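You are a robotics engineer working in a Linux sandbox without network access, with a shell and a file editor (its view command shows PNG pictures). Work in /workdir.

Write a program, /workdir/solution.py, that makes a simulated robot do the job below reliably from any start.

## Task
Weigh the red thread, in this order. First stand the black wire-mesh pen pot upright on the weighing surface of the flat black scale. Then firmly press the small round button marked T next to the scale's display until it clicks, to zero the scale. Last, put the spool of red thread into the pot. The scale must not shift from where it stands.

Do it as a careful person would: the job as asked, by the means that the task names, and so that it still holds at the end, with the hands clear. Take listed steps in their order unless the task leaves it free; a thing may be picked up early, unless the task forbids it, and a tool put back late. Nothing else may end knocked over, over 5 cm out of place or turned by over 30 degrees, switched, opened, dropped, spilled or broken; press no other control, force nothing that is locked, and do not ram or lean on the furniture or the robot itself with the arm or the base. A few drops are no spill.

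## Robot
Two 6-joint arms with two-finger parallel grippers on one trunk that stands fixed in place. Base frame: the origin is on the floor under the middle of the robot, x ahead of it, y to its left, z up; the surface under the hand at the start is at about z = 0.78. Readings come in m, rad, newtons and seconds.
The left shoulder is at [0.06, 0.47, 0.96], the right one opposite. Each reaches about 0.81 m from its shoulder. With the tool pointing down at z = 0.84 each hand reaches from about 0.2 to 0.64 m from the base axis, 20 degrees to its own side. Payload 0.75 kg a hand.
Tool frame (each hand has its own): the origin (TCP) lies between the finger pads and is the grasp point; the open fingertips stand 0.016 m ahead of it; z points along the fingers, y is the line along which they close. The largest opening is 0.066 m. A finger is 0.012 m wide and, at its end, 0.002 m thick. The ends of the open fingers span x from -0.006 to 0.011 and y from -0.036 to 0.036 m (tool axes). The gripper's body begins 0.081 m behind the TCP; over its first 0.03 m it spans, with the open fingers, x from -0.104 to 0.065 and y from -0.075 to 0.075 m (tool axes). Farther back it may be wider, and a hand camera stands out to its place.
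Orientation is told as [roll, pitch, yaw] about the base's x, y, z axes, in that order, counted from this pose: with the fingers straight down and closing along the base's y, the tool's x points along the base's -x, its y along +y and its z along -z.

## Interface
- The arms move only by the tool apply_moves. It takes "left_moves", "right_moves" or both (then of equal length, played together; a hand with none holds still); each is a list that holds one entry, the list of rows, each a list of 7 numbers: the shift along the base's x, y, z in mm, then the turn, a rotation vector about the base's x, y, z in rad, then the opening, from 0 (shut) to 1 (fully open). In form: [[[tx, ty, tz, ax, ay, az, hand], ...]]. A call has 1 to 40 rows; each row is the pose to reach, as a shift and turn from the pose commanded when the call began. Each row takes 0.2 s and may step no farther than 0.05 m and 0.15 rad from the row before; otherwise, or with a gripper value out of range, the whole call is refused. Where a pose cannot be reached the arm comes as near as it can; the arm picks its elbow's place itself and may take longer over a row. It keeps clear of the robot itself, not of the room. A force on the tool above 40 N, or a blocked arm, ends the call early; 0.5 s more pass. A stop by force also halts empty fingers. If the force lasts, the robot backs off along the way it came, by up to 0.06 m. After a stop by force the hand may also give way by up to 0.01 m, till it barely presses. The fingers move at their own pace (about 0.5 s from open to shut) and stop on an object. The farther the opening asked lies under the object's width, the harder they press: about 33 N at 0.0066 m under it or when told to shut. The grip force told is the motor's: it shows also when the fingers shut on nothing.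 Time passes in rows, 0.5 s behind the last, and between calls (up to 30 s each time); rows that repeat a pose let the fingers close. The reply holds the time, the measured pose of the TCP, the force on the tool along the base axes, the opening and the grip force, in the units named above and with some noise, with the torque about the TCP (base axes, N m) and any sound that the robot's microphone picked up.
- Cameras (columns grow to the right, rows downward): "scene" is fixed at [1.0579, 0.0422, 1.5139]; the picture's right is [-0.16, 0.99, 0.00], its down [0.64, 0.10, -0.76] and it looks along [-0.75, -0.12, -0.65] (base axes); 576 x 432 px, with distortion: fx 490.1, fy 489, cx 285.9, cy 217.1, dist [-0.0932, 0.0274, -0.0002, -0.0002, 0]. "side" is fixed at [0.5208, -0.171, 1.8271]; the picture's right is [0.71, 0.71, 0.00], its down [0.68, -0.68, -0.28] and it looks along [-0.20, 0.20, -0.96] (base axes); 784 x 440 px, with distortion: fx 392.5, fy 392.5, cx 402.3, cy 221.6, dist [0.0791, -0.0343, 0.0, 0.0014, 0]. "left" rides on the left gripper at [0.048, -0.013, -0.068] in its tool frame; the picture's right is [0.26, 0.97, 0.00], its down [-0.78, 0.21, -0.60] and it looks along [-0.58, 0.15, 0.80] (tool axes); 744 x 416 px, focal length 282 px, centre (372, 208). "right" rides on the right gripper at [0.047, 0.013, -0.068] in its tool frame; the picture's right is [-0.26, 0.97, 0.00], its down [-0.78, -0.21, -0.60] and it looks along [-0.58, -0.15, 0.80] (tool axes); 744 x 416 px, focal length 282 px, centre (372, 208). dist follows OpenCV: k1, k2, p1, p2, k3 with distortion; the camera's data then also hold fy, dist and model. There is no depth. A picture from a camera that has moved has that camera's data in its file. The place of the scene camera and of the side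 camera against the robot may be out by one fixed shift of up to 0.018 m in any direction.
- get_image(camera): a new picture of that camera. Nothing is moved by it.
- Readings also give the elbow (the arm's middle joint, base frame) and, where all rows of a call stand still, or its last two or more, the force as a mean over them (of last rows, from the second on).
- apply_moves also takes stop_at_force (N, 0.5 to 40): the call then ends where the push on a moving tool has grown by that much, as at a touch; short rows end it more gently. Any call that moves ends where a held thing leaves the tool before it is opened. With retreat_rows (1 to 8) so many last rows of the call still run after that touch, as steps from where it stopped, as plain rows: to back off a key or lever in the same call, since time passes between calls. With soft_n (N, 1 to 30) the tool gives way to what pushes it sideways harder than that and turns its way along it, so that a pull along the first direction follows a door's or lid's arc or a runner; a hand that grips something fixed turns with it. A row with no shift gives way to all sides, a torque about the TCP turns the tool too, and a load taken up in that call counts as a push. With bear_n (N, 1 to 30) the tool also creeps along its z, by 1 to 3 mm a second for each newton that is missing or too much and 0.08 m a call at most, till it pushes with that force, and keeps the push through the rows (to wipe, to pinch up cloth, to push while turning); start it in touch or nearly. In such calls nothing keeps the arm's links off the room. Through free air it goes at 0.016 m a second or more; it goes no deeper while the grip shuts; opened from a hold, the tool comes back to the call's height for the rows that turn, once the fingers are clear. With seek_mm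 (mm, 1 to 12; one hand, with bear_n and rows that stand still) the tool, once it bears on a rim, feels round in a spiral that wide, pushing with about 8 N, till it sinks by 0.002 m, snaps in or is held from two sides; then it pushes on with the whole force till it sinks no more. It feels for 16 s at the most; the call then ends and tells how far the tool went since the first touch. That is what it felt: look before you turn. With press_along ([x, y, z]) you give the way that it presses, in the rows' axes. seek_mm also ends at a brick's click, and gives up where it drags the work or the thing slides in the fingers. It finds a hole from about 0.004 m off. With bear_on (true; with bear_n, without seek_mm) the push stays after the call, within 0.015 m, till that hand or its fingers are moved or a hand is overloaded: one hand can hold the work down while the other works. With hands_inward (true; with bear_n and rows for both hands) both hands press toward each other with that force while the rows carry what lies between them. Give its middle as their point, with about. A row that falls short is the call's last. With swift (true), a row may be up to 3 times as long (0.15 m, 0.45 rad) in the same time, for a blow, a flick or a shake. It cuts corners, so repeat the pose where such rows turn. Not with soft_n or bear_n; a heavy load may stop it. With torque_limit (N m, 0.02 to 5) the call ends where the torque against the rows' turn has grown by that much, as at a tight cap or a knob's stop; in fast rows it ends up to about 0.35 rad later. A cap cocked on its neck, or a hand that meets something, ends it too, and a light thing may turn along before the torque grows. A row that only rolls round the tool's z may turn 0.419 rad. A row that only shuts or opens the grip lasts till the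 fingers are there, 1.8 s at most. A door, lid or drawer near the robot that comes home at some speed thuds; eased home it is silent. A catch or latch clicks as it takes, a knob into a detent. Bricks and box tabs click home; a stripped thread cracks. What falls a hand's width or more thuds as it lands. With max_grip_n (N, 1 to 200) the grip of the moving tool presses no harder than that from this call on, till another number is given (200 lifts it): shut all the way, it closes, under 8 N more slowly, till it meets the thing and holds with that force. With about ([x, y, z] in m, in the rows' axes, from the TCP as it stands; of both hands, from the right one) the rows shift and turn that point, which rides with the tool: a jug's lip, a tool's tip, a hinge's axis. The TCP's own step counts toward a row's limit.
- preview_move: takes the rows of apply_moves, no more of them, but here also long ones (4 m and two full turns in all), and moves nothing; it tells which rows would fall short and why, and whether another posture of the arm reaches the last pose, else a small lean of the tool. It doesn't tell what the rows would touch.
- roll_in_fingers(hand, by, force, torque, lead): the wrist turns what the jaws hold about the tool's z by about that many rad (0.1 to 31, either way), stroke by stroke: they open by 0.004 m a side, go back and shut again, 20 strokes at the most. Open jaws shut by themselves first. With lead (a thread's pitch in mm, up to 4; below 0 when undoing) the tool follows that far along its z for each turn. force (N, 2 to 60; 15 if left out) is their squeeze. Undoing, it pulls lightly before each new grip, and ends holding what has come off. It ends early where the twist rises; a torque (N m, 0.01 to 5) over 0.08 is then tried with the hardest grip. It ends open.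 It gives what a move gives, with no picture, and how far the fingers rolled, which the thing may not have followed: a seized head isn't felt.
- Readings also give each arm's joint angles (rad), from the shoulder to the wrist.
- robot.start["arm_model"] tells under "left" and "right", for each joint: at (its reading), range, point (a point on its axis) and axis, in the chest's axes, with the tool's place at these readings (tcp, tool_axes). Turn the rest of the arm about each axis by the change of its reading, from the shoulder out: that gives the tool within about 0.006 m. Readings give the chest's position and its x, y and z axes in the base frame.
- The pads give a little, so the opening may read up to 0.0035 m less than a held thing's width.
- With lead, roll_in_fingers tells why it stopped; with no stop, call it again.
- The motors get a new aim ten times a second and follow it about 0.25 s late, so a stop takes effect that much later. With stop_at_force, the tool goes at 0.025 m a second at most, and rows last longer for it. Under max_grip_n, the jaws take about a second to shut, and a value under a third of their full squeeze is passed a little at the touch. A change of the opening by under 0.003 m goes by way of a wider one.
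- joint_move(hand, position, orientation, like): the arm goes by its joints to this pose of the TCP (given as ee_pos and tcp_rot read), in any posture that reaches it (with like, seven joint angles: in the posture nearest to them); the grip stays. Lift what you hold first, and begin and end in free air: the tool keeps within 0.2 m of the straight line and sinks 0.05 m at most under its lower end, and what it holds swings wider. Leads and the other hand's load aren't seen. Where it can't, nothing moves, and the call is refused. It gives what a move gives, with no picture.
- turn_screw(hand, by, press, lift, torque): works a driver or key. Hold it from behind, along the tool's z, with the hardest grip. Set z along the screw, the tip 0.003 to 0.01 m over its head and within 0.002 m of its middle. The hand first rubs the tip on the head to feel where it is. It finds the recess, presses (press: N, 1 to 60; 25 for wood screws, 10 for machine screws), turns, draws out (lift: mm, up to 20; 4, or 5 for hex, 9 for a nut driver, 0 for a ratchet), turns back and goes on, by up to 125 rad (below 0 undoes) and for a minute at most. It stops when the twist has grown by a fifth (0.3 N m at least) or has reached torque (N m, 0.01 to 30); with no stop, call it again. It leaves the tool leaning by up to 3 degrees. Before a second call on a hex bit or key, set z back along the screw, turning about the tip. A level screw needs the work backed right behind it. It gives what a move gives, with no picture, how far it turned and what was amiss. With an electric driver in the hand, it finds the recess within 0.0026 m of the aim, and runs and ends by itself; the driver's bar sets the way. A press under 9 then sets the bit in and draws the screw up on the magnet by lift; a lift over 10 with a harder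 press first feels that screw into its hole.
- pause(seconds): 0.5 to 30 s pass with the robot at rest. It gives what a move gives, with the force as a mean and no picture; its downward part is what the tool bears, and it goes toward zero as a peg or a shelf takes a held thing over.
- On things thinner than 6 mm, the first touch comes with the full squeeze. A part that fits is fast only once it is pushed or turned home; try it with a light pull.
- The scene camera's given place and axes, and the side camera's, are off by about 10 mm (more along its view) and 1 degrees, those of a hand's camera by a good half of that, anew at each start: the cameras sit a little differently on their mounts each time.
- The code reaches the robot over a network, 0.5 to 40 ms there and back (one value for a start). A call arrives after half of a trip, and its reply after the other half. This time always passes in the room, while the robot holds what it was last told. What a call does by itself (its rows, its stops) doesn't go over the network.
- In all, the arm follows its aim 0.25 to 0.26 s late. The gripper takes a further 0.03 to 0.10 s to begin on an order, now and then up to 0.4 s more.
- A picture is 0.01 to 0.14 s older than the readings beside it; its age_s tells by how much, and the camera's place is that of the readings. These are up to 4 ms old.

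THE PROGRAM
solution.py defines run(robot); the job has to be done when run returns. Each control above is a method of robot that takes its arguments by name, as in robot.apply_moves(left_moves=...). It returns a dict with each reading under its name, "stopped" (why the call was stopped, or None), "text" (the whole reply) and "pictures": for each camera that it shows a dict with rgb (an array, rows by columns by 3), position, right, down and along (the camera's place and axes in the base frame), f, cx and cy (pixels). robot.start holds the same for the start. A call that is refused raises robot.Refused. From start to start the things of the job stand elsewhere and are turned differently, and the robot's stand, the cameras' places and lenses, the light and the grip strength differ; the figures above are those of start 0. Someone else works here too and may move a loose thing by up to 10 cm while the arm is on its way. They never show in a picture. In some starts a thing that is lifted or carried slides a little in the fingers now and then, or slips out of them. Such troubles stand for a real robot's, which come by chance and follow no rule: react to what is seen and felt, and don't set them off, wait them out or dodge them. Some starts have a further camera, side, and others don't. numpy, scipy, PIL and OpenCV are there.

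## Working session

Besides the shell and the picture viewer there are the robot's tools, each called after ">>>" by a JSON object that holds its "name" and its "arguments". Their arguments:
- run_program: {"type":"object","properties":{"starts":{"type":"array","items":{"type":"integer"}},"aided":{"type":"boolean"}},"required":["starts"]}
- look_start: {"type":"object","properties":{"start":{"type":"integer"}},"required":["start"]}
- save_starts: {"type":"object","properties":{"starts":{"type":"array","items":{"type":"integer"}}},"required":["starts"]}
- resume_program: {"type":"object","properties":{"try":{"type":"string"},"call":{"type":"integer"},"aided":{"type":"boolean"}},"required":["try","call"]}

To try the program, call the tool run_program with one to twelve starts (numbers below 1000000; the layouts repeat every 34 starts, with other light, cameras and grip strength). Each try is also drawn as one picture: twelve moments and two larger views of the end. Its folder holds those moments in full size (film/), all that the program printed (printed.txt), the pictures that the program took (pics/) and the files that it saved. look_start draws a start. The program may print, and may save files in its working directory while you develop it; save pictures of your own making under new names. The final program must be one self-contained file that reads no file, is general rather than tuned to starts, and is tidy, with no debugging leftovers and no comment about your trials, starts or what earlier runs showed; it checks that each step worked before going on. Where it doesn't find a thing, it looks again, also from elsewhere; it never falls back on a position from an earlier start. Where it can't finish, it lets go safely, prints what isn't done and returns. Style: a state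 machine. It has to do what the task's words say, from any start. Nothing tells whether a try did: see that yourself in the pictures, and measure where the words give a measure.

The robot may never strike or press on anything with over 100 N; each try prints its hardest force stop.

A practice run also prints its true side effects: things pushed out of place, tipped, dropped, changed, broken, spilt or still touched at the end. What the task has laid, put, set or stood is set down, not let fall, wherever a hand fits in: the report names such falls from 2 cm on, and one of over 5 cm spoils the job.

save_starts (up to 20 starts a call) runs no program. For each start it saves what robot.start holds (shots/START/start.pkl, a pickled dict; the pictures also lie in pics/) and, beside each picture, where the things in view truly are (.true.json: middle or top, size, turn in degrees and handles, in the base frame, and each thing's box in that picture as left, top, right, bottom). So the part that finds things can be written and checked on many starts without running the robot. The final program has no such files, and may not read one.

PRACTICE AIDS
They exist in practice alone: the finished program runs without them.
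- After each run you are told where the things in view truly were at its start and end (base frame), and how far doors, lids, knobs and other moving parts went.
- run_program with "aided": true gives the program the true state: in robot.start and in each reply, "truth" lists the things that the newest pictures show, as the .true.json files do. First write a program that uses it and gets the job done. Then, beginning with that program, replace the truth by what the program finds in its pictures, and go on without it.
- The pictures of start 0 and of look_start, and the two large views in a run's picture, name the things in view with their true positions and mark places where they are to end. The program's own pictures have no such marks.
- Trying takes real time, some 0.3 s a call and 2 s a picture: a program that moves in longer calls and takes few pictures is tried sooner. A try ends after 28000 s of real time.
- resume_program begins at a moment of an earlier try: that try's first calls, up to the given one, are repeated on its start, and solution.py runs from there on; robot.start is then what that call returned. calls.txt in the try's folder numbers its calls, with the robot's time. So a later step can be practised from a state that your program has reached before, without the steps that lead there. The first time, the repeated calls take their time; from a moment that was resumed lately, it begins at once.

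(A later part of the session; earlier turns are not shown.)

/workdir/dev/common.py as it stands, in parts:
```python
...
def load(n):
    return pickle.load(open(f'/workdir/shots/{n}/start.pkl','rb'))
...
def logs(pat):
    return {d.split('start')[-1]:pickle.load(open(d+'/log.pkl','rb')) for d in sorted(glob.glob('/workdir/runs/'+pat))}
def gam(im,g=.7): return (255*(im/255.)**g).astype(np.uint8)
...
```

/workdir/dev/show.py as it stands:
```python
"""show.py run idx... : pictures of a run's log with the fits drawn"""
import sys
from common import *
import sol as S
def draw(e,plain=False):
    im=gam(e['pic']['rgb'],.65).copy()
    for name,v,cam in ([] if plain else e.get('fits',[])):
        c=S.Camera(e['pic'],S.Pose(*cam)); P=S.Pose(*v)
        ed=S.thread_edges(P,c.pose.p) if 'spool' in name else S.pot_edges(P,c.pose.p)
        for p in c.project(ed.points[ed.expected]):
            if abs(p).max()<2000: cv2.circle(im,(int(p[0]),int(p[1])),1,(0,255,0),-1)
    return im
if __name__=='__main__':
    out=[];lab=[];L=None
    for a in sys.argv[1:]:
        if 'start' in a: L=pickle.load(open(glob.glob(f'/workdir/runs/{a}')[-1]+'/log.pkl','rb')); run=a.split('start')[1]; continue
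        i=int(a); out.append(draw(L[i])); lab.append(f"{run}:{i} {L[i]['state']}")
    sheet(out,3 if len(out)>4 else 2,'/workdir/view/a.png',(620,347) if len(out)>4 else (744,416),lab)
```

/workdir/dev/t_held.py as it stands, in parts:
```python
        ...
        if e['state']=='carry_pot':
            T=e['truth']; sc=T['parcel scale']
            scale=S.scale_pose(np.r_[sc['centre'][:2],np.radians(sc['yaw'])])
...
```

```bash
cd /workdir; f(){ cut -c1-200 runs/010_start$1/trace.txt | grep -v "^   scale" | sed 's/  F \[/ F[/; s/ gap / /'; }; f 13 | sed -n '/== check_result/,$p' | grep -v "^  #"; echo; f 18 | head -8; echo;  f 22 | sed -n '/== carry_pot/,/== find_pot/p' | sed 's/ red.*//' | head -24; L=$(f 13 | sed -n '/== check_result/,$p' | grep "^  look" | awk '{print $2}' | head -4); cd dev; python3 show.py 010_start13 $L
```

```text
== check_result #82 cpu 32 pen[434.0, -72.0, 847.0]/t0 red[448.0, -56.0, 823.0]/t0
  look 26 #84 pen[434.0, -72.0, 847.0]/t0 red[448.0, -56.0, 823.0]/t0
   find_pot  ([441.5, -73.5, 796.3], 'tilt 0.3') 0.95/0.55
   find_pot  ([440.6, -74.2, 796.9], 'tilt 0.0') 0.96/0.55
  look 27 #86 pen[434.0, -72.0, 847.0]/t0 red[448.0, -56.0, 823.0]/t0
   find_pot  ([441.9, -73.3, 795.6], 'tilt 0.5') 0.92/0.63
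   find_pot  ([440.4, -73.5, 796.2], 'tilt 0.2') 0.92/0.63
  look 28 #88 pen[434.0, -72.0, 847.0]/t0 red[448.0, -56.0, 823.0]/t0
   find_pot  ([440.5, -72.3, 796.1], 'tilt 0.2') 0.97/0.51
   find_pot  ([439.8, -73.5, 796.9], 'tilt 0.2') 0.97/0.51
  look 29 #90 pen[434.0, -72.0, 847.0]/t0 red[448.0, -56.0, 823.0]/t0
   find_pot  ([442.8, -73.8, 796.0], 'tilt 0.3') 0.94/0.60
   find_pot  ([441.9, -74.6, 796.6], 'tilt 0.2') 0.94/0.60
   shows_red_in True
== find_spool #90 cpu 34 pen[434.0, -72.0, 847.0]/t0 red[448.0, -56.0, 823.0]/t0
  look 30 #92 pen[434.0, -72.0, 847.0]/t0 red[448.0, -56.0, 823.0]/t0
   find_spools 0 ([462.4, -52.1, 818.2], 'tilt 0.0') 0.92/12.37
== approach_spool #92 cpu 35 pen[434.0, -72.0, 847.0]/t0 red[448.0, -56.0, 823.0]/t0
== give_up #92 cpu 35 pen[434.0, -72.0, 847.0]/t0 red[448.0, -56.0, 823.0]/t0
== finish #92 cpu 35 pen[434.0, -72.0, 847.0]/t0 red[448.0, -56.0, 823.0]/t0

== find_scale #0 cpu 1 pen[400.0, 31.0, 829.0]/t0 red[467.0, -458.0, 801.0]/t0
  #2 l n24 d[-16.4, 529.5, -19.3] g1.00 F[-0.01, -1.74, -8.11] 0.0661 {'stopped': 'stopped in row 24 (left hand): the arm was blocked; the commanded pose is now the measured one'}
== recover #2 cpu 1 pen[400.0, 31.0, 829.0]/t0 red[467.0, -458.0, 801.0]/t0
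  #3 r n5 d[0.0, 0.0, 0.0] g1.00 F[0.84, 0.63, 0.53] 0.0661  at [335.2, -347.6, 1052.6]
== find_scale #3 cpu 1 pen[400.0, 31.0, 829.0]/t0 red[467.0, -458.0, 801.0]/t0
  #5 l n21 d[-6.5, 468.0, -38.7] g1.00 F[-8.47, -3.28, -6.06] 0.0661  at [258.6, 545.0, 1068.1] err [-1.4, 5.0, 8.1] w0.388
   find_scale  [0.423, -0.186, 0.811, 0.01, -0.014, 5.064] 0.97/1.00
   find_scale  [0.436, -0.195, 0.798, -0.001, 0.019, 5.063] 0.93/1.00

== carry_pot #33 cpu 23 pen[463.0, 136.0, 829.0]/t0
  #34 l n4 d[0.1, 0.1, 41.2] g0.00 F[-1.11, 1.01, -10.98] 0.0042  at [457.0, 100.5, 872.2] err [-1.6, 1.5, -4.4] w0.463
  look 13 #35 pen[461.0, 137.0, 845.0]/t1
   fit_held_pot  ([461.0, 137.1, 797.6], 'tilt 0.4') 0.76/0.47
  #36 l n8 d[-30.0, -74.0, -18.2] g0.00 F[-11.51, 15.48, -0.16] 0.0022  at [430.4, 26.1, 877.9] err [-0.8, -1.4, 2.7] w0.485
  look 14 #37 pen[448.0, 57.0, 830.0]/t1
   fit_held_pot  ([449.7, 55.6, 781.1], 'tilt 1.2') 0.75/0.56
== stand_pot #37 cpu 25 pen[448.0, 57.0, 830.0]/t1
  #38 l n5 d[0.6, 6.1, 40.9] g0.00 F[-1.32, 1.36, -11.46] 0.0022  at [430.9, 27.8, 891.6] err [-0.4, 0.7, -2.5] w0.490
  #39 l n4 d[-2.7, 2.1, -38.2] g0.00 F[2.18, -1.89, 5.38] 0.0022  at [432.6, 27.9, 884.2] err [1.3, 0.8, 2.0] w0.486
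  #40 l n4 d[0.0, 0.0, -4.0] g0.00 F[3.49, -3.78, 5.45] 0.0022  at [432.7, 28.0, 879.4]
  #41 l n4 d[0.0, 0.0, -4.0] g0.00 F[3.36, -3.91, 6.34] 0.0022  at [432.9, 27.5, 876.9]
  #42 l n4 d[0.0, 0.0, -4.0] g0.00 F[2.91, -3.7, 7.05] 0.0022  at [433.4, 27.1, 874.5]
  #43 l n4 d[0.0, 0.0, -4.0] g0.00 F[3.64, -5.04, 10.58] 0.0022  at [434.4, 26.1, 875.0]
  #44 l n5 d[0.0, 0.0, 0.0] g0.55 F[0.84, -0.9, -0.36] 0.0363  at [434.0, 25.6, 875.1]
  #45 l n10 d[-26.8, 21.2, 69.8] g0.55 F[12.39, -15.64, -2.95] 0.0363  at [407.5, 47.9, 919.2] err [-1.9, 1.9, -6.6] w0.464
== find_pot #45 cpu 25 pen[451.0, 60.0, 829.0]/t0
== carry_pot #58 cpu 29 pen[452.0, 63.0, 829.0]/t1
  #59 r n4 d[0.2, 0.2, 51.9] g0.00 F[5.55, 6.97, -7.41] 0.0055  at [414.2, 76.0, 874.5] err [-2.4, -1.7, -1.4] w0.565
  look 19 #60 pen[450.0, 61.0, 850.0]/t1
   fit_held_pot  ([448.3, 60.8, 800.6], 'tilt 1.1') 0.64/0.50
  #61 r n3 d[0.5, -13.0, -5.5] g0.00 F[16.21, 22.7, -3.58] 0.0055  at [414.4, 65.6, 874.2] err [0.9, -0.2, -0.9] w0.553
  look 20 #62 pen[450.0, 49.0, 848.0]/t1
   fit_held_pot  ([448.0, 50.0, 800.0], 'tilt 1.7') 0.72/0.50
```

View /workdir/view/a.png

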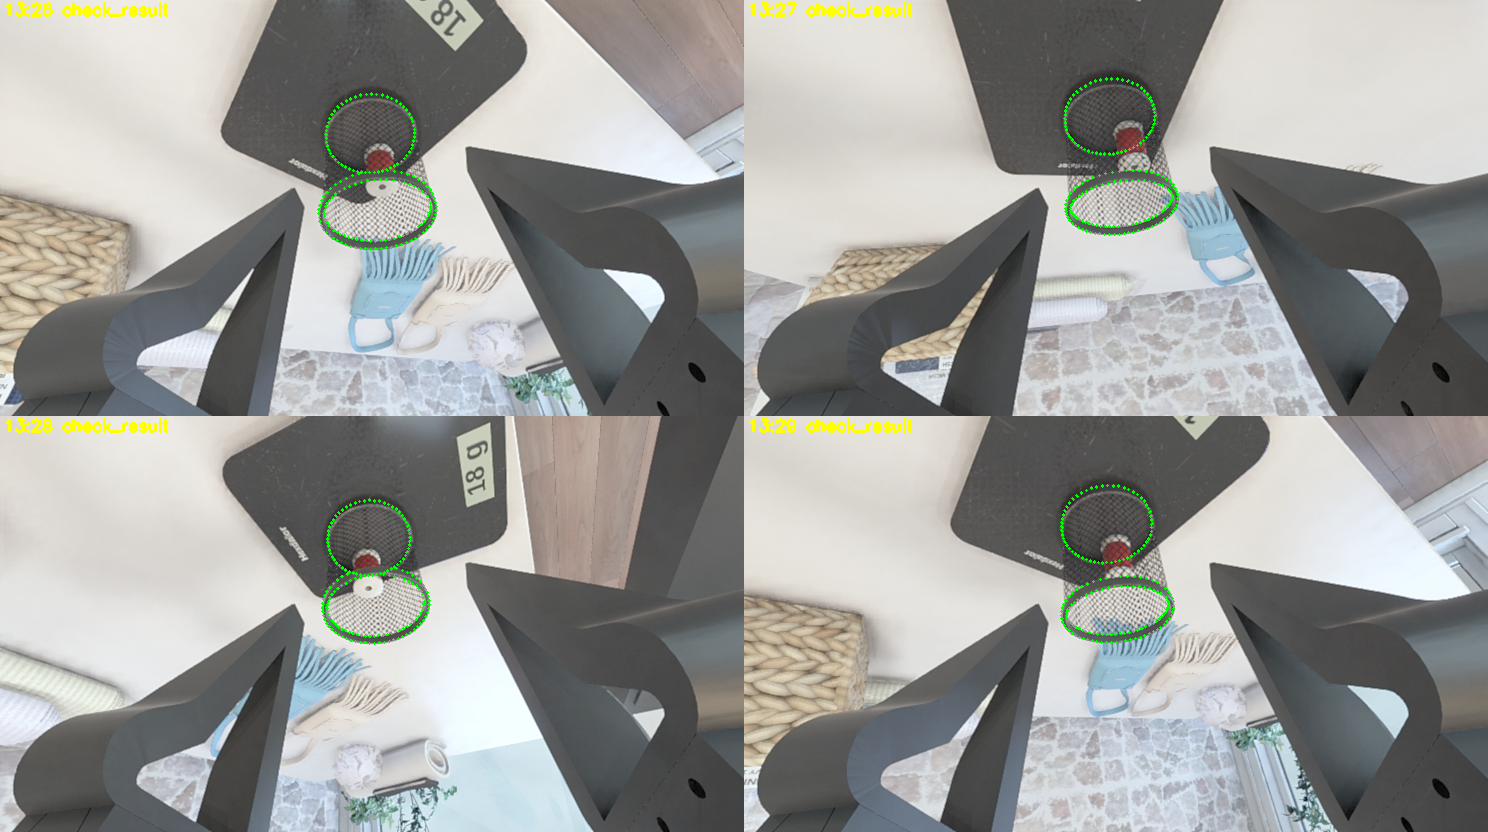

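```bash
cd /workdir/dev; cat > t_place.py <<'E'
import sys,re
from common import *
for d in sorted(sum((glob.glob('/workdir/runs/'+a) for a in sys.argv[1:]),[])):
    L=[e for e in pickle.load(open(d+'/log.pkl','rb')) if 'grip' in e]; sc=[e['truth']['parcel scale'] for e in L if 'parcel scale' in e['truth']][0]['centre']
    T=open(d+'/trace.txt').read().split('\n'); goal=bel=None
    for i,l in enumerate(T):
        if l.startswith('   scale') and '[' in l.split('/')[1][:8]: bel=np.array(eval(l[l.index('['):l.index(']')+1]))
        if l.startswith('   route'): goal=np.array(eval(l[l.index('['):])); arm=l.split()[1]; lean=l.split()[3]; gb=bel
        if l.startswith('   fit_held_pot'): fit=np.array(eval(l[l.index('['):l.index(']')+1]))
        if l.startswith('== stand_pot') and goal[2]>790:
            P=lambda l:np.array(eval(l[l.index('pen[')+3:l.index(']')+1])); pre=P(l); post=P([m for m in T[i+1:] if m.startswith('==')][0])
            s=1000*np.array(sc[:2])
            print(d.split('/')[-1],arm[0],lean,'scale belief err',np.round(bel-s),'held fit-truth',np.round(fit-pre)[:2],'fit-goal',np.round(fit-goal)[:2],'settle',(post-pre)[:2],'final rel err',np.round(post[:2]-s-(goal[:2]-gb)))
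E
python3 t_place.py '00[78]*' '010*' | sed 's/start//; s/  */ /g'; python3 - <<'E'
import json
print(open('/workdir/runs/010_start18/calls.txt').read()[:130])
E
```

```text
007_0 r 30 scale belief err [-4. 3.] held fit-truth [-8. -0.] fit-goal [-4. -2.] settle [6. 4.] final rel err [7. 6.]
007_1 r 25 scale belief err [-1. 0.] held fit-truth [-4. 3.] fit-goal [-5. 0.] settle [9. 2.] final rel err [ 8. -1.]
007_2 l 35 scale belief err [-3. -2.] held fit-truth [-2. -5.] fit-goal [-3. -1.] settle [0. 1.] final rel err [-4. 1.]
007_23 r 20 scale belief err [ 6. -1.] held fit-truth [-3. -3.] fit-goal [1. 1.] settle [2. 2.] final rel err [12. 5.]
007_30 r 30 scale belief err [-1. 2.] held fit-truth [-12. -3.] fit-goal [ 2. -1.] settle [ 2. -1.] final rel err [14. 4.]
007_9 r 15 scale belief err [ 5. -2.] held fit-truth [-6. -1.] fit-goal [-5. 2.] settle [ 7. -3.] final rel err [13. -2.]
008_11 r 15 scale belief err [ 8. -2.] held fit-truth [ 5. -1.] fit-goal [-0. -1.] settle [1. 4.] final rel err [3. 2.]
008_12 r 20 scale belief err [-3. 3.] held fit-truth [-6. 1.] fit-goal [-2. -1.] settle [3. 3.] final rel err [4. 4.]
008_14 r 30 scale belief err [-8. 0.] held fit-truth [-8. -2.] fit-goal [ 0. -1.] settle [2. 0.] final rel err [4. 4.]
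008_15 r 20 scale belief err [-1. 2.] held fit-truth [-3. 2.] fit-goal [-4. 3.] settle [ 6. -4.] final rel err [4. 1.]
008_17 l 25 scale belief err [ 4. -4.] held fit-truth [4. 3.] fit-goal [-4. 3.] settle [ 6. -3.] final rel err [ 3. -6.]
008_18 r 25 scale belief err [3. 0.] held fit-truth [-0. -1.] fit-goal [-5. 5.] settle [0. 1.] final rel err [-2. 7.]
008_20 r 30 scale belief err [ 3. -3.] held fit-truth [-2. -5.] fit-goal [-3. -1.] settle [5. 2.] final rel err [7. 5.]
008_26 l 30 scale belief err [ 4. -1.] held fit-truth [9. 2.] fit-goal [-0. 3.] settle [2. 2.] final rel err [-4. 2.]
008_6 r 20 scale belief err [-6. -1.] held fit-truth [-8. -4.] fit-goal [-0. -4.] settle [4. 2.] final rel err [6. 2.]
008_8 r 25 scale belief err [-2. 2.] held fit-truth [-6. 1.] fit-goal [-0. -1.] settle [3. 4.] final rel err [6. 3.]
010_13 l 30 scale belief err [-3. -5.] held fit-truth [-5. -0.] fit-goal [-5. 2.] settle [ 6. -2.] final rel err [ 4. -5.]
010_16 l 25 scale belief err [-0. -3.] held fit-truth [-1. -2.] fit-goal [-2. -2.] settle [5. 1.] final rel err [ 3. -2.]
010_18 r 25 scale belief err [ 4. -1.] held fit-truth [ 4. -10.] fit-goal [-3. -6.] settle [1. 8.] final rel err [-3. 11.]
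010_22 l 30 scale belief err [-4. 9.] held fit-truth [ 2. -1.] fit-goal [ 30. 142.] settle [3. 3.] final rel err [ 31. 148.]
010_22 r 30 scale belief err [-2. 0.] held fit-truth [-5. -2.] fit-goal [-3. -3.] settle [6. 5.] final rel err [ 4. 14.]
010_27 r 30 scale belief err [ 5. -3.] held fit-truth [ 2. -2.] fit-goal [-4. 0.] settle [ 4. -1.] final rel err [ 2. -1.]
010_33 r 35 scale belief err [-3. 3.] held fit-truth [-1. 5.] fit-goal [10. 6.] settle [-8. -3.] final rel err [0. 1.]
1 1.7 s joint_move
2 7.6 s apply_moves
3 9.1 s apply_moves
4 10.8 s joint_move
5 15.6 s apply_moves
6 23.9 s apply_moves
7 23.9 s 
```

```bash
cd /workdir/dev; ls; wc -l src/*; cat build.sh; cat src/1_geometry.py src/2_vision.py
```

```text
build.sh
calviews.py
common.py
cv.pkl
err.py
err2.py
exp1.py
explib.py
fing.pkl
fing.py
fr.py
fr2.py
pot.py
scal.pkl
scal.py
show.py
sol.py
src
src_007
t_all.py
t_cal.py
t_disp.py
t_grips.py
t_hand.py
t_held.py
t_hoop.py
t_hs.py
t_pinch.py
t_place.py
t_plan.py
t_root.py
t_route.py
t_sheet.py
t_sp.py
t_sp2.py
t_start.py
wrap.py
  153 src/1_geometry.py
  574 src/2_vision.py
  173 src/3_arm.py
  199 src/4_plan.py
  424 src/5_job.py
 1523 total
#!/bin/bash
cd /workdir/dev; cat src/[0-9]*.py > sol.py
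if [ "$1" = dev ]; then cat sol.py wrap.py > ../solution.py; fi
if [ "$1" = final ]; then cp sol.py ../solution.py; fi
python3 -c "import sol"
"""Weigh the red thread: pot onto the scale, tare, spool into the pot.

Known shapes are fitted to the edges in the pictures.  Each hand camera is
calibrated on its own fingers, and each arm on the scale.  A state machine
(class Job) does the steps and checks each one before it goes on.
"""
from collections import Counter, namedtuple

import cv2
import numpy as np
from scipy.ndimage import map_coordinates
from scipy.spatial.transform import Rotation

# Lengths are in metres, angles in radians.
TABLE = 0.78
WORK_AREA = ((0.17, 0.78), (-0.76, 0.62))
STORAGE_LINE = 0.64   # tall things may be kept on the table beyond this x

# The scale in its own frame: origin in the middle of its top, display toward -y.
SCALE_TOP = TABLE + 0.018
SCALE_HALF, SCALE_CORNER = np.array([0.085, 0.110]), 0.0197
SCALE_BEVEL, SCALE_PLATE = 0.0025, 0.0044
DISPLAY, DISPLAY_HALF = np.array([0.0, -0.0862, 0.0]), np.array([0.031, 0.0125])
ZERO_WIDTH = 0.035   # the display's text is no wider than this with one digit
BUTTON = np.array([0.055, -0.086, 0.003])
PAN, PAN_HALF = np.array([0.0, 0.018, 0.0]), np.array([0.073, 0.070])

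POT_RADIUS, POT_BORE, POT_HEIGHT, POT_FLOOR = 0.040, 0.036, 0.098, 0.003
POT_RIM = (0.0393, 0.0947, 0.0017, 0.0036)   # a hoop: radius, height, half width, half height
POT_FOOT = (0.0390, 0.0050, 0.0009, 0.0047)

SPOOL_RADIUS, SPOOL_HALF = 0.014, 0.0215
THREAD_RADIUS, THREAD_HALF = 0.0124, 0.0154

# The grip frame has the tool's axes and its origin between the ends of the fingers.
UPPER_ARM, FOREARM, WRIST_TO_TCP = np.array([0.06, 0.0, 0.30]), 0.30, 0.1997
TCP_TO_TIP = np.array([0.005, 0.0, 0.0135])
MOVING_JOINTS = [0, 1, 3, 4, 5, 6]
FULL_GAP = 0.066
TIP_HALF_WIDTH, TIP_THICKNESS = 0.0049, 0.0021
FINGER_FRONT, FINGER_BACK, FINGER_INNER, FINGER_OUTER = 0.353, 0.210, 0.098, 0.414  # slopes
FINGER_ROOT = ((-0.030, -0.070), (0.013, -0.055), (0.020, -0.056), (0.025, -0.063),
               (0.025, -0.072), (0.017, -0.085))   # its profile in x and z

CLEAR_HEIGHT = SCALE_TOP + POT_HEIGHT + 0.035   # an empty hand travels above this
SPOOL_CARRY_HEIGHT = CLEAR_HEIGHT + 0.02
POT_LIFT, POT_LIFT_OVER_THINGS = 0.020, 0.030
PINCH_DEPTH, LEAST_PINCH_DEPTH, PINCH_OPENING = 0.030, 0.013, 0.036
SPOOL_GRIP_DEPTH = 0.021
SPOOL_ROOM, SPOOL_RELEASE = 0.022, 0.006   # the fingers open so much wider to take it and to let go

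X, Y, Z = np.eye(3)
TOOL_DOWN = np.diag([-1.0, 1.0, -1.0])


# ------------------------------------------------------------------ geometry

def norm(v):
    return np.linalg.norm(v, axis=-1)


def unit(v):
    return v / (norm(v)[..., None] + 1e-12)


def dot(a, b):
    return np.sum(a * b, axis=-1)


def turn(vector):
    return cv2.Rodrigues(np.asarray(vector, float))[0]


def turn_between(start, end):
    return Rotation.from_matrix(end @ start.T).as_rotvec()


def at_height(point, z):
    return np.array([point[0], point[1], z])


def heading_of(vector):
    return float(np.arctan2(vector[1], vector[0]))


def tool_axes(heading, lean=0.0):
    """The tool pointing down, its fingers leaning ahead along the heading."""
    return turn(heading * Z) @ turn(-lean * Y) @ TOOL_DOWN


class Pose(namedtuple("Pose", "p R")):
    def apply(self, points):
        return self.p + points @ self.R.T

    def local(self, points):
        return (points - self.p) @ self.R

    def then(self, other):
        return Pose(self.apply(other.p), self.R @ other.R)

    def inverse(self):
        return Pose(-self.p @ self.R, self.R.T)

    def shifted(self, shift):
        return Pose(self.p + shift, self.R)

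    def nudged(self, step):
        return Pose(self.p + step[:3], turn(step[3:]) @ self.R)

    def toward(self, other, share):
        return self.nudged(share * np.r_[other.p - self.p, turn_between(self.R, other.R)])


def upright(point):
    return Pose(np.asarray(point, float), np.eye(3))


class Chain:
    """Kinematics of one arm, from its six joints to the grip frame."""

    def __init__(self, name, start):
        self.sign = 1.0 if name == "right" else -1.0
        self.shoulder = start["chest position"] + np.array(start["arm_model"][name]["point"][1])
        self.limits = np.array(start["arm_model"][name]["range"])[MOVING_JOINTS]
        self.axes = np.array([self.sign * Z, Y, Y, self.sign * Z, Y, self.sign * Z])
        self.links = np.array([0 * Z, UPPER_ARM, FOREARM * Z, 0 * Z, 0 * Z,
                               WRIST_TO_TCP * Z + TCP_TO_TIP])

    def forward(self, joints):
        p, R = self.shoulder, np.eye(3)
        for angle, axis, link in zip(joints, self.axes, self.links):
            R = R @ turn(angle * axis)
            p = p + R @ link
        return Pose(p, R)

    def wrist(self, pose):
        return pose.apply(-self.links[-1]) - self.shoulder

    def inverse(self, pose):
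        wrist = self.wrist(pose)
        upper, crank = norm(UPPER_ARM), np.arctan2(UPPER_ARM[0], UPPER_ARM[2])
        cosine = (wrist @ wrist - upper ** 2 - FOREARM ** 2) / (2 * upper * FOREARM)
        bend = np.arccos(np.clip(cosine, -1.0, 0.995))
        rise = (np.arctan2(norm(wrist[:2]), wrist[2])
                - np.arctan2(FOREARM * np.sin(bend), upper + FOREARM * np.cos(bend)))
        waist = heading_of(wrist)
        M = (turn(waist * Z) @ turn((rise + bend) * Y)).T @ pose.R
        return np.array([self.sign * waist, rise - crank, bend + crank,
                         self.sign * np.arctan2(M[1, 2], M[0, 2]),
                         np.arccos(np.clip(M[2, 2], -1.0, 1.0)),
                         self.sign * np.arctan2(M[2, 1], -M[2, 0])])


# ------------------------------------------------------------------- pictures

class Camera:
    def __init__(self, picture, pose=None):
        self.picture = picture
        self.pose = pose or Pose(np.array(picture["position"], float),
                                 np.array([picture[k] for k in ("right", "down", "along")], float).T)
        self.focal = np.array([picture["f"], picture.get("fy", picture["f"])], float)
        self.centre = np.array([picture["cx"], picture["cy"]], float)
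        self.dist = np.array(picture.get("dist", np.zeros(5)), float)

    def moved_to(self, pose):
        return Camera(self.picture, pose)

    def project(self, points):
        local = self.pose.local(points)
        flat = local[..., :2] / np.maximum(local[..., 2:], 1e-3)
        if self.dist.any():
            k1, k2, p1, p2, k3 = self.dist
            r2 = np.minimum(dot(flat, flat), 1.8)[..., None]
            flat = (flat * (1 + r2 * (k1 + r2 * (k2 + r2 * k3)) + 2 * (flat @ [p2, p1])[..., None])
                    + r2 * [p2, p1])
        return flat * self.focal + self.centre

    def rays(self, pixels):
        flat = (np.reshape(pixels, (-1, 1, 2)) - self.centre) / self.focal
        flat = cv2.undistortPoints(flat, np.eye(3), self.dist).reshape(-1, 2)
        return unit(np.c_[flat, np.ones(len(flat))] @ self.pose.R.T)

    def on_level(self, pixels, z):
        rays = self.rays(pixels)
        return self.pose.p + rays * ((z - self.pose.p[2]) / np.minimum(rays[:, 2:], -1e-3))


class View:
    """A picture with its camera and the pixels that the fingers leave free."""

    def __init__(self, camera):
        self.camera = camera
        self.rgb = np.asarray(camera.picture["rgb"], np.float32)
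        self.grey = cv2.GaussianBlur(np.log(self.rgb.mean(axis=2) + 20), (0, 0), 0.9)
        self.free = np.ones(self.grey.shape, np.uint8)

    def shows(self, pixels):
        limit = np.array(self.grey.shape[::-1]) - 3
        inside = np.all((pixels > 2) & (pixels < limit), axis=-1)
        index = np.clip(pixels, 0, limit).astype(int)
        return inside & (self.free[index[..., 1], index[..., 0]] > 0)

    def hide(self, corners):
        """Takes the pixels of a convex body, and a margin, out of the free ones."""
        self.free *= 1 - cv2.dilate(self.covered_by(corners), np.ones((9, 9), np.uint8))

    def covered_by(self, corners):
        pixels = np.clip(self.camera.project(corners), -5000, 5000).astype(np.int32)
        return cv2.fillConvexPoly(np.zeros(self.grey.shape, np.uint8), cv2.convexHull(pixels), 1)

    def colour_excess(self, channel):
        """How far one colour channel exceeds the other two, with the table taken as white."""
        rgb = cv2.GaussianBlur(self.rgb, (0, 0), 0.7) + 12
        bright = self.grey >= np.percentile(self.grey, 75)
        rgb = rgb * (np.median(rgb[bright]) / np.median(rgb[bright], axis=0))
        first, second = np.moveaxis(np.delete(rgb, channel, axis=2), 2, 0)
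        excess = rgb[..., channel] - np.maximum(first, second) - 0.7 * abs(first - second)
        return (excess / rgb[..., channel]).astype(np.float32)

    def from_above(self, image, grid, z):
        """The image as it would lie on the level z, and where that is in view."""
        pixels = self.camera.project(np.dstack([grid, np.full(grid.shape[:2], z)]))
        maps = np.clip(pixels, -1e4, 1e4).astype(np.float32)
        flat = cv2.remap(image, maps, None, cv2.INTER_LINEAR, borderMode=cv2.BORDER_REPLICATE)
        return flat, self.shows(pixels)


def sample(image, pixels):
    return map_coordinates(image, [pixels[..., 1], pixels[..., 0]], order=1, mode="nearest")


# ---------------------------------------------------------------- edge fitting

# Points on an outline, its direction there, the way to its bright side, and which should show.
Edges = namedtuple("Edges", "points tangents normals expected")
Fit = namedtuple("Fit", "values covariance support seen")


def edges_of(points, tangents, normals, expected=True):
    points = np.asarray(points, float)
    return Edges(points, np.broadcast_to(tangents, points.shape),
                 np.broadcast_to(normals, points.shape), np.broadcast_to(expected, len(points)))


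def joined(parts):
    return Edges(*map(np.concatenate, zip(*parts)))


def placed(edges, pose):
    return Edges(pose.apply(edges.points), edges.tangents @ pose.R.T, edges.normals @ pose.R.T,
                 edges.expected)


def in_picture(camera, edges):
    pixels = camera.project(edges.points)
    along = unit(camera.project(edges.points + 1e-4 * edges.tangents) - pixels)
    across = along[:, ::-1] * [-1, 1]
    bright = camera.project(edges.points + 1e-4 * edges.normals) - pixels
    return pixels, along, across * np.sign(dot(across, bright))[:, None]


def find_edges(image, pixels, along, across, radius):
    """For each point, the offset and the strength of the best dark-to-bright step nearby."""
    offsets = np.arange(-radius - 0.5, radius + 0.6, 0.5)
    spots = pixels[:, None] + offsets[:, None] * across[:, None]
    profile = np.mean([sample(image, spots + k * along[:, None]) for k in (-1.5, 0, 1.5)], axis=0)
    slope = np.gradient(profile, 0.5, axis=1)
    best = 1 + np.argmax((slope * np.exp(-0.5 * (offsets / radius) ** 2))[:, 1:-1], axis=1)
    before, peak, after = (slope[np.arange(len(best)), best + k] for k in (-1, 0, 1))
    fine = np.clip((after - before) / (2 * (2 * peak - before - after) + 1e-9), -1, 1)
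    return offsets[best] + 0.5 * fine, peak


def fit_edges(view, image, sight, mean, covariance, radii, start=None, floor=0.04):
    """Most likely values, given a Gaussian prior; sight(values) gives a camera and edges."""
    root = np.linalg.cholesky(covariance)
    white = np.zeros(len(mean)) if start is None else np.linalg.solve(root, start - mean)
    normal = identity = np.eye(len(mean))
    for radius in radii:
        values = mean + root @ white
        camera, edges = sight(values)
        pixels, along, across = in_picture(camera, edges)
        offsets, strength = find_edges(image, pixels, along, across, radius)
        usable = edges.expected & view.shows(pixels + offsets[:, None] * across) & (strength > floor)
        trials = (sight(values + 0.002 * column) for column in root.T)
        slopes = np.array([dot(c.project(e.points) - pixels, across) / 0.002 for c, e in trials]).T
        step = np.zeros(len(mean))
        for width in np.geomspace(radius, 0.4 + 0.15 * radius, 5):
            weights = usable / (1 + ((offsets - slopes @ step) / width) ** 2) ** 2
            normal = slopes.T @ (weights[:, None] * slopes) + identity
            step = np.linalg.solve(normal, slopes.T @ (weights * offsets) - white)
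        white = white + step
    values = mean + root @ white
    return Fit(values, root @ np.linalg.inv(normal) @ root.T,
               *edge_support(view, image, *sight(values), floor))


def edge_support(view, image, camera, edges, floor):
    """The share of the edge points in view that lie on a like edge, and the share in view."""
    pixels, along, across = in_picture(camera, edges)
    shown = edges.expected & view.shows(pixels)
    slack = 1.0 + 0.0006 * camera.focal[0] / np.median(norm(edges.points - camera.pose.p))
    offsets, strength = find_edges(image, pixels, along, across, 2.3 * slack)
    found = pixels + offsets[:, None] * across
    askew = abs(sample(image, found + along) - sample(image, found - along)) / 2
    good = shown & (abs(offsets) < slack) & (strength > floor) & (askew < 0.45 * strength)
    return good.sum() / max(shown.sum(), 1), shown.mean()


def contrast(image, pixels, across):
    """How much brighter it is on the one side of each pixel than on the other, up to a limit."""
    return np.minimum(sample(image, pixels + across) - sample(image, pixels - across), 0.6)


def lattice(*spans):
    return np.stack(np.meshgrid(*spans), -1).reshape(-1, len(spans))


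def merit(fit):
    return fit.support * np.sqrt(fit.seen)


def spread(*deviations):
    return np.diag(np.square(np.hstack(deviations)))


class EdgeMap:
    """Edge directions on a level, seen from above, for searching outlines over the table."""

    STEP = 0.0025

    def __init__(self, view, z, area):
        fine = table_grid(area, self.STEP / 2)
        rows, columns = fine.shape[0] // 2, fine.shape[1] // 2
        fine = fine[:2 * rows, :2 * columns]
        flat, shown = view.from_above(view.grey, fine, z)
        self.grid, flat, shown = (cv2.resize(np.float32(a), (columns, rows),
                                             interpolation=cv2.INTER_AREA) for a in (fine, flat, shown))
        slope = np.dstack(np.gradient(cv2.GaussianBlur(flat, (0, 0), 0.7)))
        shown = cv2.erode(shown, np.ones((3, 3), np.uint8)) > 0.99
        self.field = np.float32(slope / (norm(slope)[..., None] + 0.06) * shown[..., None])
< truncated lines 391-473 >
.../ 2 * Z)
        wide, long = np.roll(SCALE_HALF, quarter) - SCALE_CORNER
        angles = np.r_[np.zeros(22), np.linspace(0, np.pi / 2, 6)[1:-1]]
        out = np.c_[np.cos(angles), np.sin(angles), 0 * angles]
        core = wide * X + np.r_[np.linspace(-long, long, 22), [long] * 4][:, None] * Y
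        rim.append(placed(edges_of(core + SCALE_CORNER * out, np.cross(Z, out), out), Pose(0 * Z, R)))
        wide, long = np.roll(DISPLAY_HALF, quarter)
        line = wide * X + np.arange(-long + 0.003, long - 0.002, 0.004)[:, None] * Y
        display.append(placed(edges_of(line, Y, -X), Pose(DISPLAY, R)))
    return joined(rim), joined(display)


SCALE_RIM, DISPLAY_FRAME = scale_outline()


def scale_pose(values):
    return Pose(at_height(values, SCALE_TOP), turn(values[2] * Z))


def scale_edges(pose, eye):
    """The outline as seen from the eye; on the sides that face it, the plate's lower edge."""
    facing = np.clip(dot(pose.local(eye) - SCALE_RIM.points, SCALE_RIM.normals) / 0.01, 0, 1)
    rim = SCALE_RIM._replace(points=SCALE_RIM.points - SCALE_PLATE * facing[:, None] * Z)
    return placed(joined([rim, DISPLAY_FRAME]), pose.shifted(-SCALE_BEVEL * Z))


def beyond_scale(scale, points):
    """How far points lie outside the scale's outline, seen from above (below 0 inside)."""
    excess = abs(scale.local(points)[..., :2]) - (SCALE_HALF - SCALE_CORNER)
    return norm(np.maximum(excess, 0)) + np.minimum(excess.max(axis=-1), 0) - SCALE_CORNER


def floor_under(point, scale):
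    return SCALE_TOP if scale and beyond_scale(scale, point) < 0 else TABLE


def scale_candidates(view, area=WORK_AREA, count=3):
    """Likely values of (x, y, yaw) for the scale."""
    edge_map = EdgeMap(view, SCALE_TOP, area)
    outline = joined([SCALE_RIM, DISPLAY_FRAME])
    yaws = np.radians(np.arange(0, 360, 5))
    scores = np.array([edge_map.match(placed(outline, Pose(0 * Z, turn(yaw * Z))), 1.2) for yaw in yaws])
    for place in peaks(scores.max(axis=0), count):
        best = scores[:, place[0], place[1]].argmax()
        for yaw in (yaws[best], yaws[best] - np.pi):
            yield np.r_[edge_map.grid[place], yaw]


def sighted_scale(values):
    return Pose(values[:3], turn(np.r_[values[3:5], 0]) @ turn(values[5] * Z))


def fit_scale(view, guess, radii):
    """The scale's place, tilt and yaw, as a view shows them whose camera may be somewhat off."""
    mean = np.r_[at_height(guess, SCALE_TOP), 0, 0, guess[2]]
    sight_line = np.r_[unit(mean[:3] - view.camera.pose.p), 0, 0, 0]
    covariance = spread(0.02, 0.02, 0.002, 0.04, 0.04, 0.1) + np.outer(sight_line, sight_line) * 0.015 ** 2
    return fit_edges(view, view.grey,
                     lambda v: (view.camera, scale_edges(sighted_scale(v), view.camera.pose.p)),
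                     mean, covariance, radii, floor=0.03)


def find_scale(view, area=WORK_AREA):
    radii = (4, 3, 2, 2) if view.camera.pose.p[2] - TABLE > 0.5 else (12, 8, 5, 3, 2, 2)
    return max((fit_scale(view, guess, radii) for guess in scale_candidates(view, area)), key=merit)


def shows_zero(view, scale):
    """Whether the display's text is as short as "0 g"; None where it can't be read."""
    grid = table_grid([(-half + 0.003, half - 0.003) for half in DISPLAY_HALF], 0.0005)
    pixels = view.camera.project(scale.apply(DISPLAY + np.dstack([grid, 0 * grid[..., 0] - SCALE_BEVEL])))
    if not view.shows(pixels).all():
        return None
    grey = sample(view.grey, pixels)
    ink = np.percentile(grey, 92, axis=1) - np.percentile(grey, 8, axis=1)
    if ink.max() < 0.15:
        return None
    written = grid[ink > 0.5 * ink.max(), 0, 0]
    return bool(np.ptp(written) < ZERO_WIDTH)


# -------------------------------------------------------------------- the pot

def circle(count):
    angles = np.linspace(0, 2 * np.pi, count, endpoint=False)
    return np.c_[np.cos(angles), np.sin(angles), 0 * angles]


def hoop_edges(hoop, eye, side):
    """The outer (side 1) or inner (side -1) contour of a hoop about the z axis."""
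    radius, height, half_width, half_height = hoop
    out = circle(60)
    middle, tangents = radius * out + height * Z, np.cross(Z, out)
    normals = side * unit(np.cross(tangents, eye - middle)) * np.sign(eye[2] - height)
    bulge = np.hypot(half_width * dot(normals, out), half_height * normals[:, 2])
    return edges_of(middle + bulge[:, None] * normals, tangents, normals)


def where_sight_ends(eye, points, z):
    rays = points - eye
    return eye + rays * ((z - eye[2]) / np.minimum(rays[:, 2:], -1e-4))


def pot_edges(pose, eye, scale=None):
    """The rim and the foot, where they stand against something brighter; origin under the foot."""
    local_eye = pose.local(eye)
    rim = joined([hoop_edges(POT_RIM, local_eye, side) for side in (1, -1)])
    behind = where_sight_ends(local_eye, rim.points, POT_FOOT[1])
    rim = rim._replace(expected=norm(behind[:, :2]) > POT_RADIUS + 0.004)
    edges = placed(joined([rim, hoop_edges(POT_FOOT, local_eye, 1)]), pose)
    if scale is None:
        return edges
    clear = beyond_scale(scale, where_sight_ends(eye, edges.points, SCALE_TOP)) > 0.006
    return edges._replace(expected=edges.expected & clear)


def fit_pot(view, pose, deviations, radii, scale=None):
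    """The pot's pose near the given one; deviations are of its shift and its tilt."""
    def pot(values):
        return pose.nudged(np.r_[values, 0])

    fit = fit_edges(view, view.grey,
                    lambda v: (view.camera, pot_edges(pot(v), view.camera.pose.p, scale)),
                    np.zeros(5), spread(deviations), radii)
    return fit._replace(values=pot(fit.values))


def find_pot(view, area=WORK_AREA, foot=TABLE, scale=None, doubt=0.012):
    """The best fit of an upright pot; doubt is how far the camera's height may be off."""
    out = circle(90)
    ring = joined([edges_of((POT_RIM[0] + side * 0.0035) * out, X, side * out) for side in (1, -1)])
    rim_map = EdgeMap(view, foot + POT_RIM[1], area)
    score = cv2.dilate(rim_map.match(ring), np.ones((3, 3), np.uint8))
    if foot == TABLE:
        disc = edges_of((POT_FOOT[0] + 0.002) * out, X, out)
        score += 0.7 * cv2.dilate(EdgeMap(view, foot + POT_FOOT[1], area).match(disc, 1.0),
                                  np.ones((3, 3), np.uint8))
    fits = []
    for place in peaks(score, 3):
        standing = upright(at_height(rim_map.grid[place], foot))
        rim = standing.apply(POT_HEIGHT * Z)
        reach = 0.006 * view.camera.focal[0] / norm(rim - view.camera.pose.p)
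        leaning = leaning_pots(rim, view.camera.pose.p, scale) if scale and foot == TABLE else ()
        for pose, tilt in [(standing, 3 * doubt), *((pose, 0.08) for pose in leaning)]:
            fits.append(fit_pot(view, pose, [0.01, 0.01, doubt, tilt, tilt],
                                np.geomspace(max(reach, 2), 2, 5), scale))
    return max(fits, key=merit)


def leaning_pots(rim, eye, scale):
    """Poses of a pot that has one side up on the scale's edge and its rim on that line of sight."""
    if 0.025 < beyond_scale(scale, rim) < 0.085:
        outward = unit(beyond_scale(scale, rim + 0.001 * np.eye(3)) - beyond_scale(scale, rim))
        for tilt in np.radians([14, 20, 26, 32]):
            R = turn(tilt * np.cross(Z, outward))
            height = TABLE + POT_RADIUS * np.sin(tilt) + POT_HEIGHT * np.cos(tilt)
            yield Pose(where_sight_ends(eye, rim[None], height)[0] - POT_HEIGHT * R[:, 2], R)


def fit_held_pot(view, grip, pose, scale):
    """The pot in the fingers, where it may have slid and swung about their ends."""
    def sight(values):
        return view.camera, pot_edges(grip.nudged(values).then(held), view.camera.pose.p, scale)

    def scores(trials):
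        turned = Rotation.from_rotvec(trials[:, 3:]).as_matrix() @ (edges.points - grip.p).T
        pixels = view.camera.project(grip.p + trials[:, None, :3] + turned.transpose(0, 2, 1))
        along = unit(np.roll(pixels, -1, axis=1) - np.roll(pixels, 1, axis=1))
        normals = along[..., ::-1] * [-1, 1] * handedness
        return (contrast(view.grey, pixels, 6 * normals) * view.shows(pixels) * edges.expected).sum(axis=1)

    held, edges = grip.inverse().then(pose), pot_edges(pose, view.camera.pose.p, scale)
    _, along, across = in_picture(view.camera, edges)
    handedness = dot(along[:, ::-1] * [-1, 1], across)[:, None]
    draw = np.random.default_rng(0).normal
    size = np.array([0.004, 0.004, 0.010, 0.09, 0.09, 0.12])
    trials = draw(-0.008 * np.eye(6)[2], size, (2500, 6))
    for share in (0.4, 0.2):
        trials = trials[np.argsort(-scores(trials))[:20]]
        trials = np.vstack([trials, draw(np.repeat(trials, 50, axis=0), share * size)])
    fits = (fit_edges(view, view.grey, sight, start, spread([0.003] * 3, [0.05] * 3), (10, 6, 4, 3))
            for start in [np.zeros(6), *trials[np.argsort(-scores(trials))[[0, 3, 10]]]])
    best = max(fits, key=merit)
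    return best._replace(values=grip.nudged(best.values).then(held))


# ----------------------------------------------------------------- the spools

def shows_thread(eye, rays):
    """Whether rays, in the spool's frame, end on its thread."""
    a, b = dot(rays[:, :2], rays[:, :2]) + 1e-12, rays[:, :2] @ eye[:2]
    root = b * b - a * (eye[:2] @ eye[:2] - THREAD_RADIUS ** 2)
    depth = (-b - np.sqrt(np.maximum(root, 0))) / a
    hit = (root > 0) & (abs(eye[2] + depth * rays[:, 2]) < THREAD_HALF)
    if abs(eye[2]) > THREAD_HALF:
        depth = (np.sign(eye[2]) * THREAD_HALF - eye[2]) / (rays[:, 2:] + 1e-12)
        hit &= norm(eye[:2] + depth * rays[:, :2]) > SPOOL_RADIUS
    return hit


def thread_edges(pose, eye):
    """The border of the thread as seen from the eye; origin in the spool's middle."""
    eye = pose.local(eye)
    out = circle(40)
    parts = [edges_of(radius * out + end * THREAD_HALF * Z, np.cross(Z, out), -end * Z)
             for radius in (THREAD_RADIUS, SPOOL_RADIUS) for end in (1, -1)]
    aside = np.arccos(min(THREAD_RADIUS / norm(eye[:2]), 1.0))
    for angle in heading_of(eye) + np.array([aside, -aside]):
        edge = turn(angle * Z) @ X
        parts.append(edges_of(THREAD_RADIUS * edge + np.linspace(-1, 1, 14)[:, None] * THREAD_HALF * Z,
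                              Z, -edge))
    edges = joined(parts)
    rays = edges.points - eye
    across = unit(np.cross(edges.tangents, rays))
    across *= 0.0004 * np.sign(dot(across, edges.normals))[:, None]
    border = shows_thread(eye, rays + across) & ~shows_thread(eye, rays - across)
    return placed(edges._replace(expected=border), pose)


def spool_overlap(view, pose, pixels, coloured):
    """Slide the spool level onto a coloured patch; gives its pose and the share of overlap."""
    rays, drawn = view.camera.rays(pixels), np.zeros(len(pixels), bool)
    for _ in range(4):
        drawn = shows_thread(pose.local(view.camera.pose.p), rays @ pose.R)
        if not drawn.any():
            break
        seen, modelled = view.camera.on_level([pixels[coloured].mean(0), pixels[drawn].mean(0)],
                                              pose.p[2])
        pose = pose.shifted(seen - modelled)
    return pose, (drawn & coloured).sum() / (drawn | coloured).sum()


def find_spools(view, channel, scale=None, doubt=0.004):
    """Fits of spools with thread of that colour, standing or lying, the best first."""
    excess = view.colour_excess(channel)
    level = 0.27 if channel == 0 else 0.12
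    count, labels, stats, centres = cv2.connectedComponentsWithStats(
        np.uint8(excess > level) * view.free)
    fits = []
    for label in range(1, count):
        place = view.camera.on_level(centres[label], TABLE + SPOOL_RADIUS)[0]
        radius = SPOOL_RADIUS * view.camera.focal[0] / max(view.camera.pose.local(place)[2], 0.02)
        if not (in_area(place, WORK_AREA) and 0.25 < stats[label, 4] / radius ** 2 < 12):
            continue
        steps = np.arange(-3.2 * radius, 3.2 * radius, max(1.0, radius / 10))
        pixels = np.round(centres[label] + lattice(steps, steps))
        pixels = pixels[view.shows(pixels)]
        half = 0.5 * np.percentile(excess[labels == label], 70)
        coloured = sample(excess, pixels) > max(half, 0.7 * level)
        if coloured.sum() < 4:
            continue
        floor = floor_under(place, scale)
        guesses = [upright(at_height(place, floor + SPOOL_HALF))]
        guesses += [Pose(at_height(place, floor + SPOOL_RADIUS), turn(yaw * Z) @ turn(np.pi / 2 * Y))
                    for yaw in np.arange(8) * np.pi / 8]
        found = [spool_overlap(view, guess, pixels, coloured) for guess in guesses]
        pose, overlap = max(found, key=lambda item: item[1] + 0.08 * item[0].R[2, 2])
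        if radius > 9 and overlap > 0.4:
            pose = fit_thread(view, excess, pose, radius, doubt)
            overlap = max(overlap, spool_overlap(view, pose, pixels, coloured)[1])
        fits.append(Fit(pose, None, overlap, radius))
    return sorted(fits, key=lambda fit: -fit.support)


def fit_thread(view, excess, pose, radius, doubt):
    def spool(values):
        return pose.nudged(np.r_[values[:3], 0, 0, values[3]])

    fit = fit_edges(view, excess, lambda v: (view.camera, thread_edges(spool(v), view.camera.pose.p)),
                    np.zeros(4), spread(0.005, 0.005, doubt, 0.3), (radius / 4, 2, 2), floor=0.02)
    return spool(fit.values)


def fit_held_spool(view, grip, pose):
    """The spool in the fingers, where it may have slid and swung about their ends."""
    pixels = lattice(*(np.arange(0, size, 5) for size in view.grey.shape[::-1]))
    pixels = pixels[view.shows(pixels)]
    rays, red = view.camera.rays(pixels), sample(view.colour_excess(0), pixels) > 0.27
    near = dot(rays, unit(pose.p - view.camera.pose.p)) > 0.85
    rays, red, held, fits = rays[near], red[near], grip.inverse().then(pose), []
    for ahead, down, swing in lattice(np.arange(-0.006, 0.007, 0.003), np.arange(-0.003, 0.016, 0.003),
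                                      np.radians(np.arange(-48, 49, 8))):
        spool = grip.then(Pose(ahead * X + down * Z, turn(swing * Y))).then(held)
        drawn = shows_thread(spool.local(view.camera.pose.p), rays @ spool.R)
        fits.append(Fit(spool, None, (drawn & red).sum() / max((drawn | red).sum(), 1), 1.0))
    return max(fits, key=merit)


def shows_red_in(view, pot):
    """Whether red thread shows where a spool on the pot's floor would be."""
    inside = pot.apply(np.vstack([POT_BORE * circle(24) + z * Z for z in (0.0, 2 * SPOOL_HALF)]))
    red = view.covered_by(inside) * view.free * (view.colour_excess(0) > 0.18)
    radius = SPOOL_RADIUS * view.camera.focal[0] / norm(pot.p - view.camera.pose.p)
    return bool(red.sum() > 0.3 * radius ** 2)


def in_area(point, area):
    return all(low < value < high for value, (low, high) in zip(point, area))


def around(point, half):
    return tuple((value - half, value + half) for value in point[:2])
```

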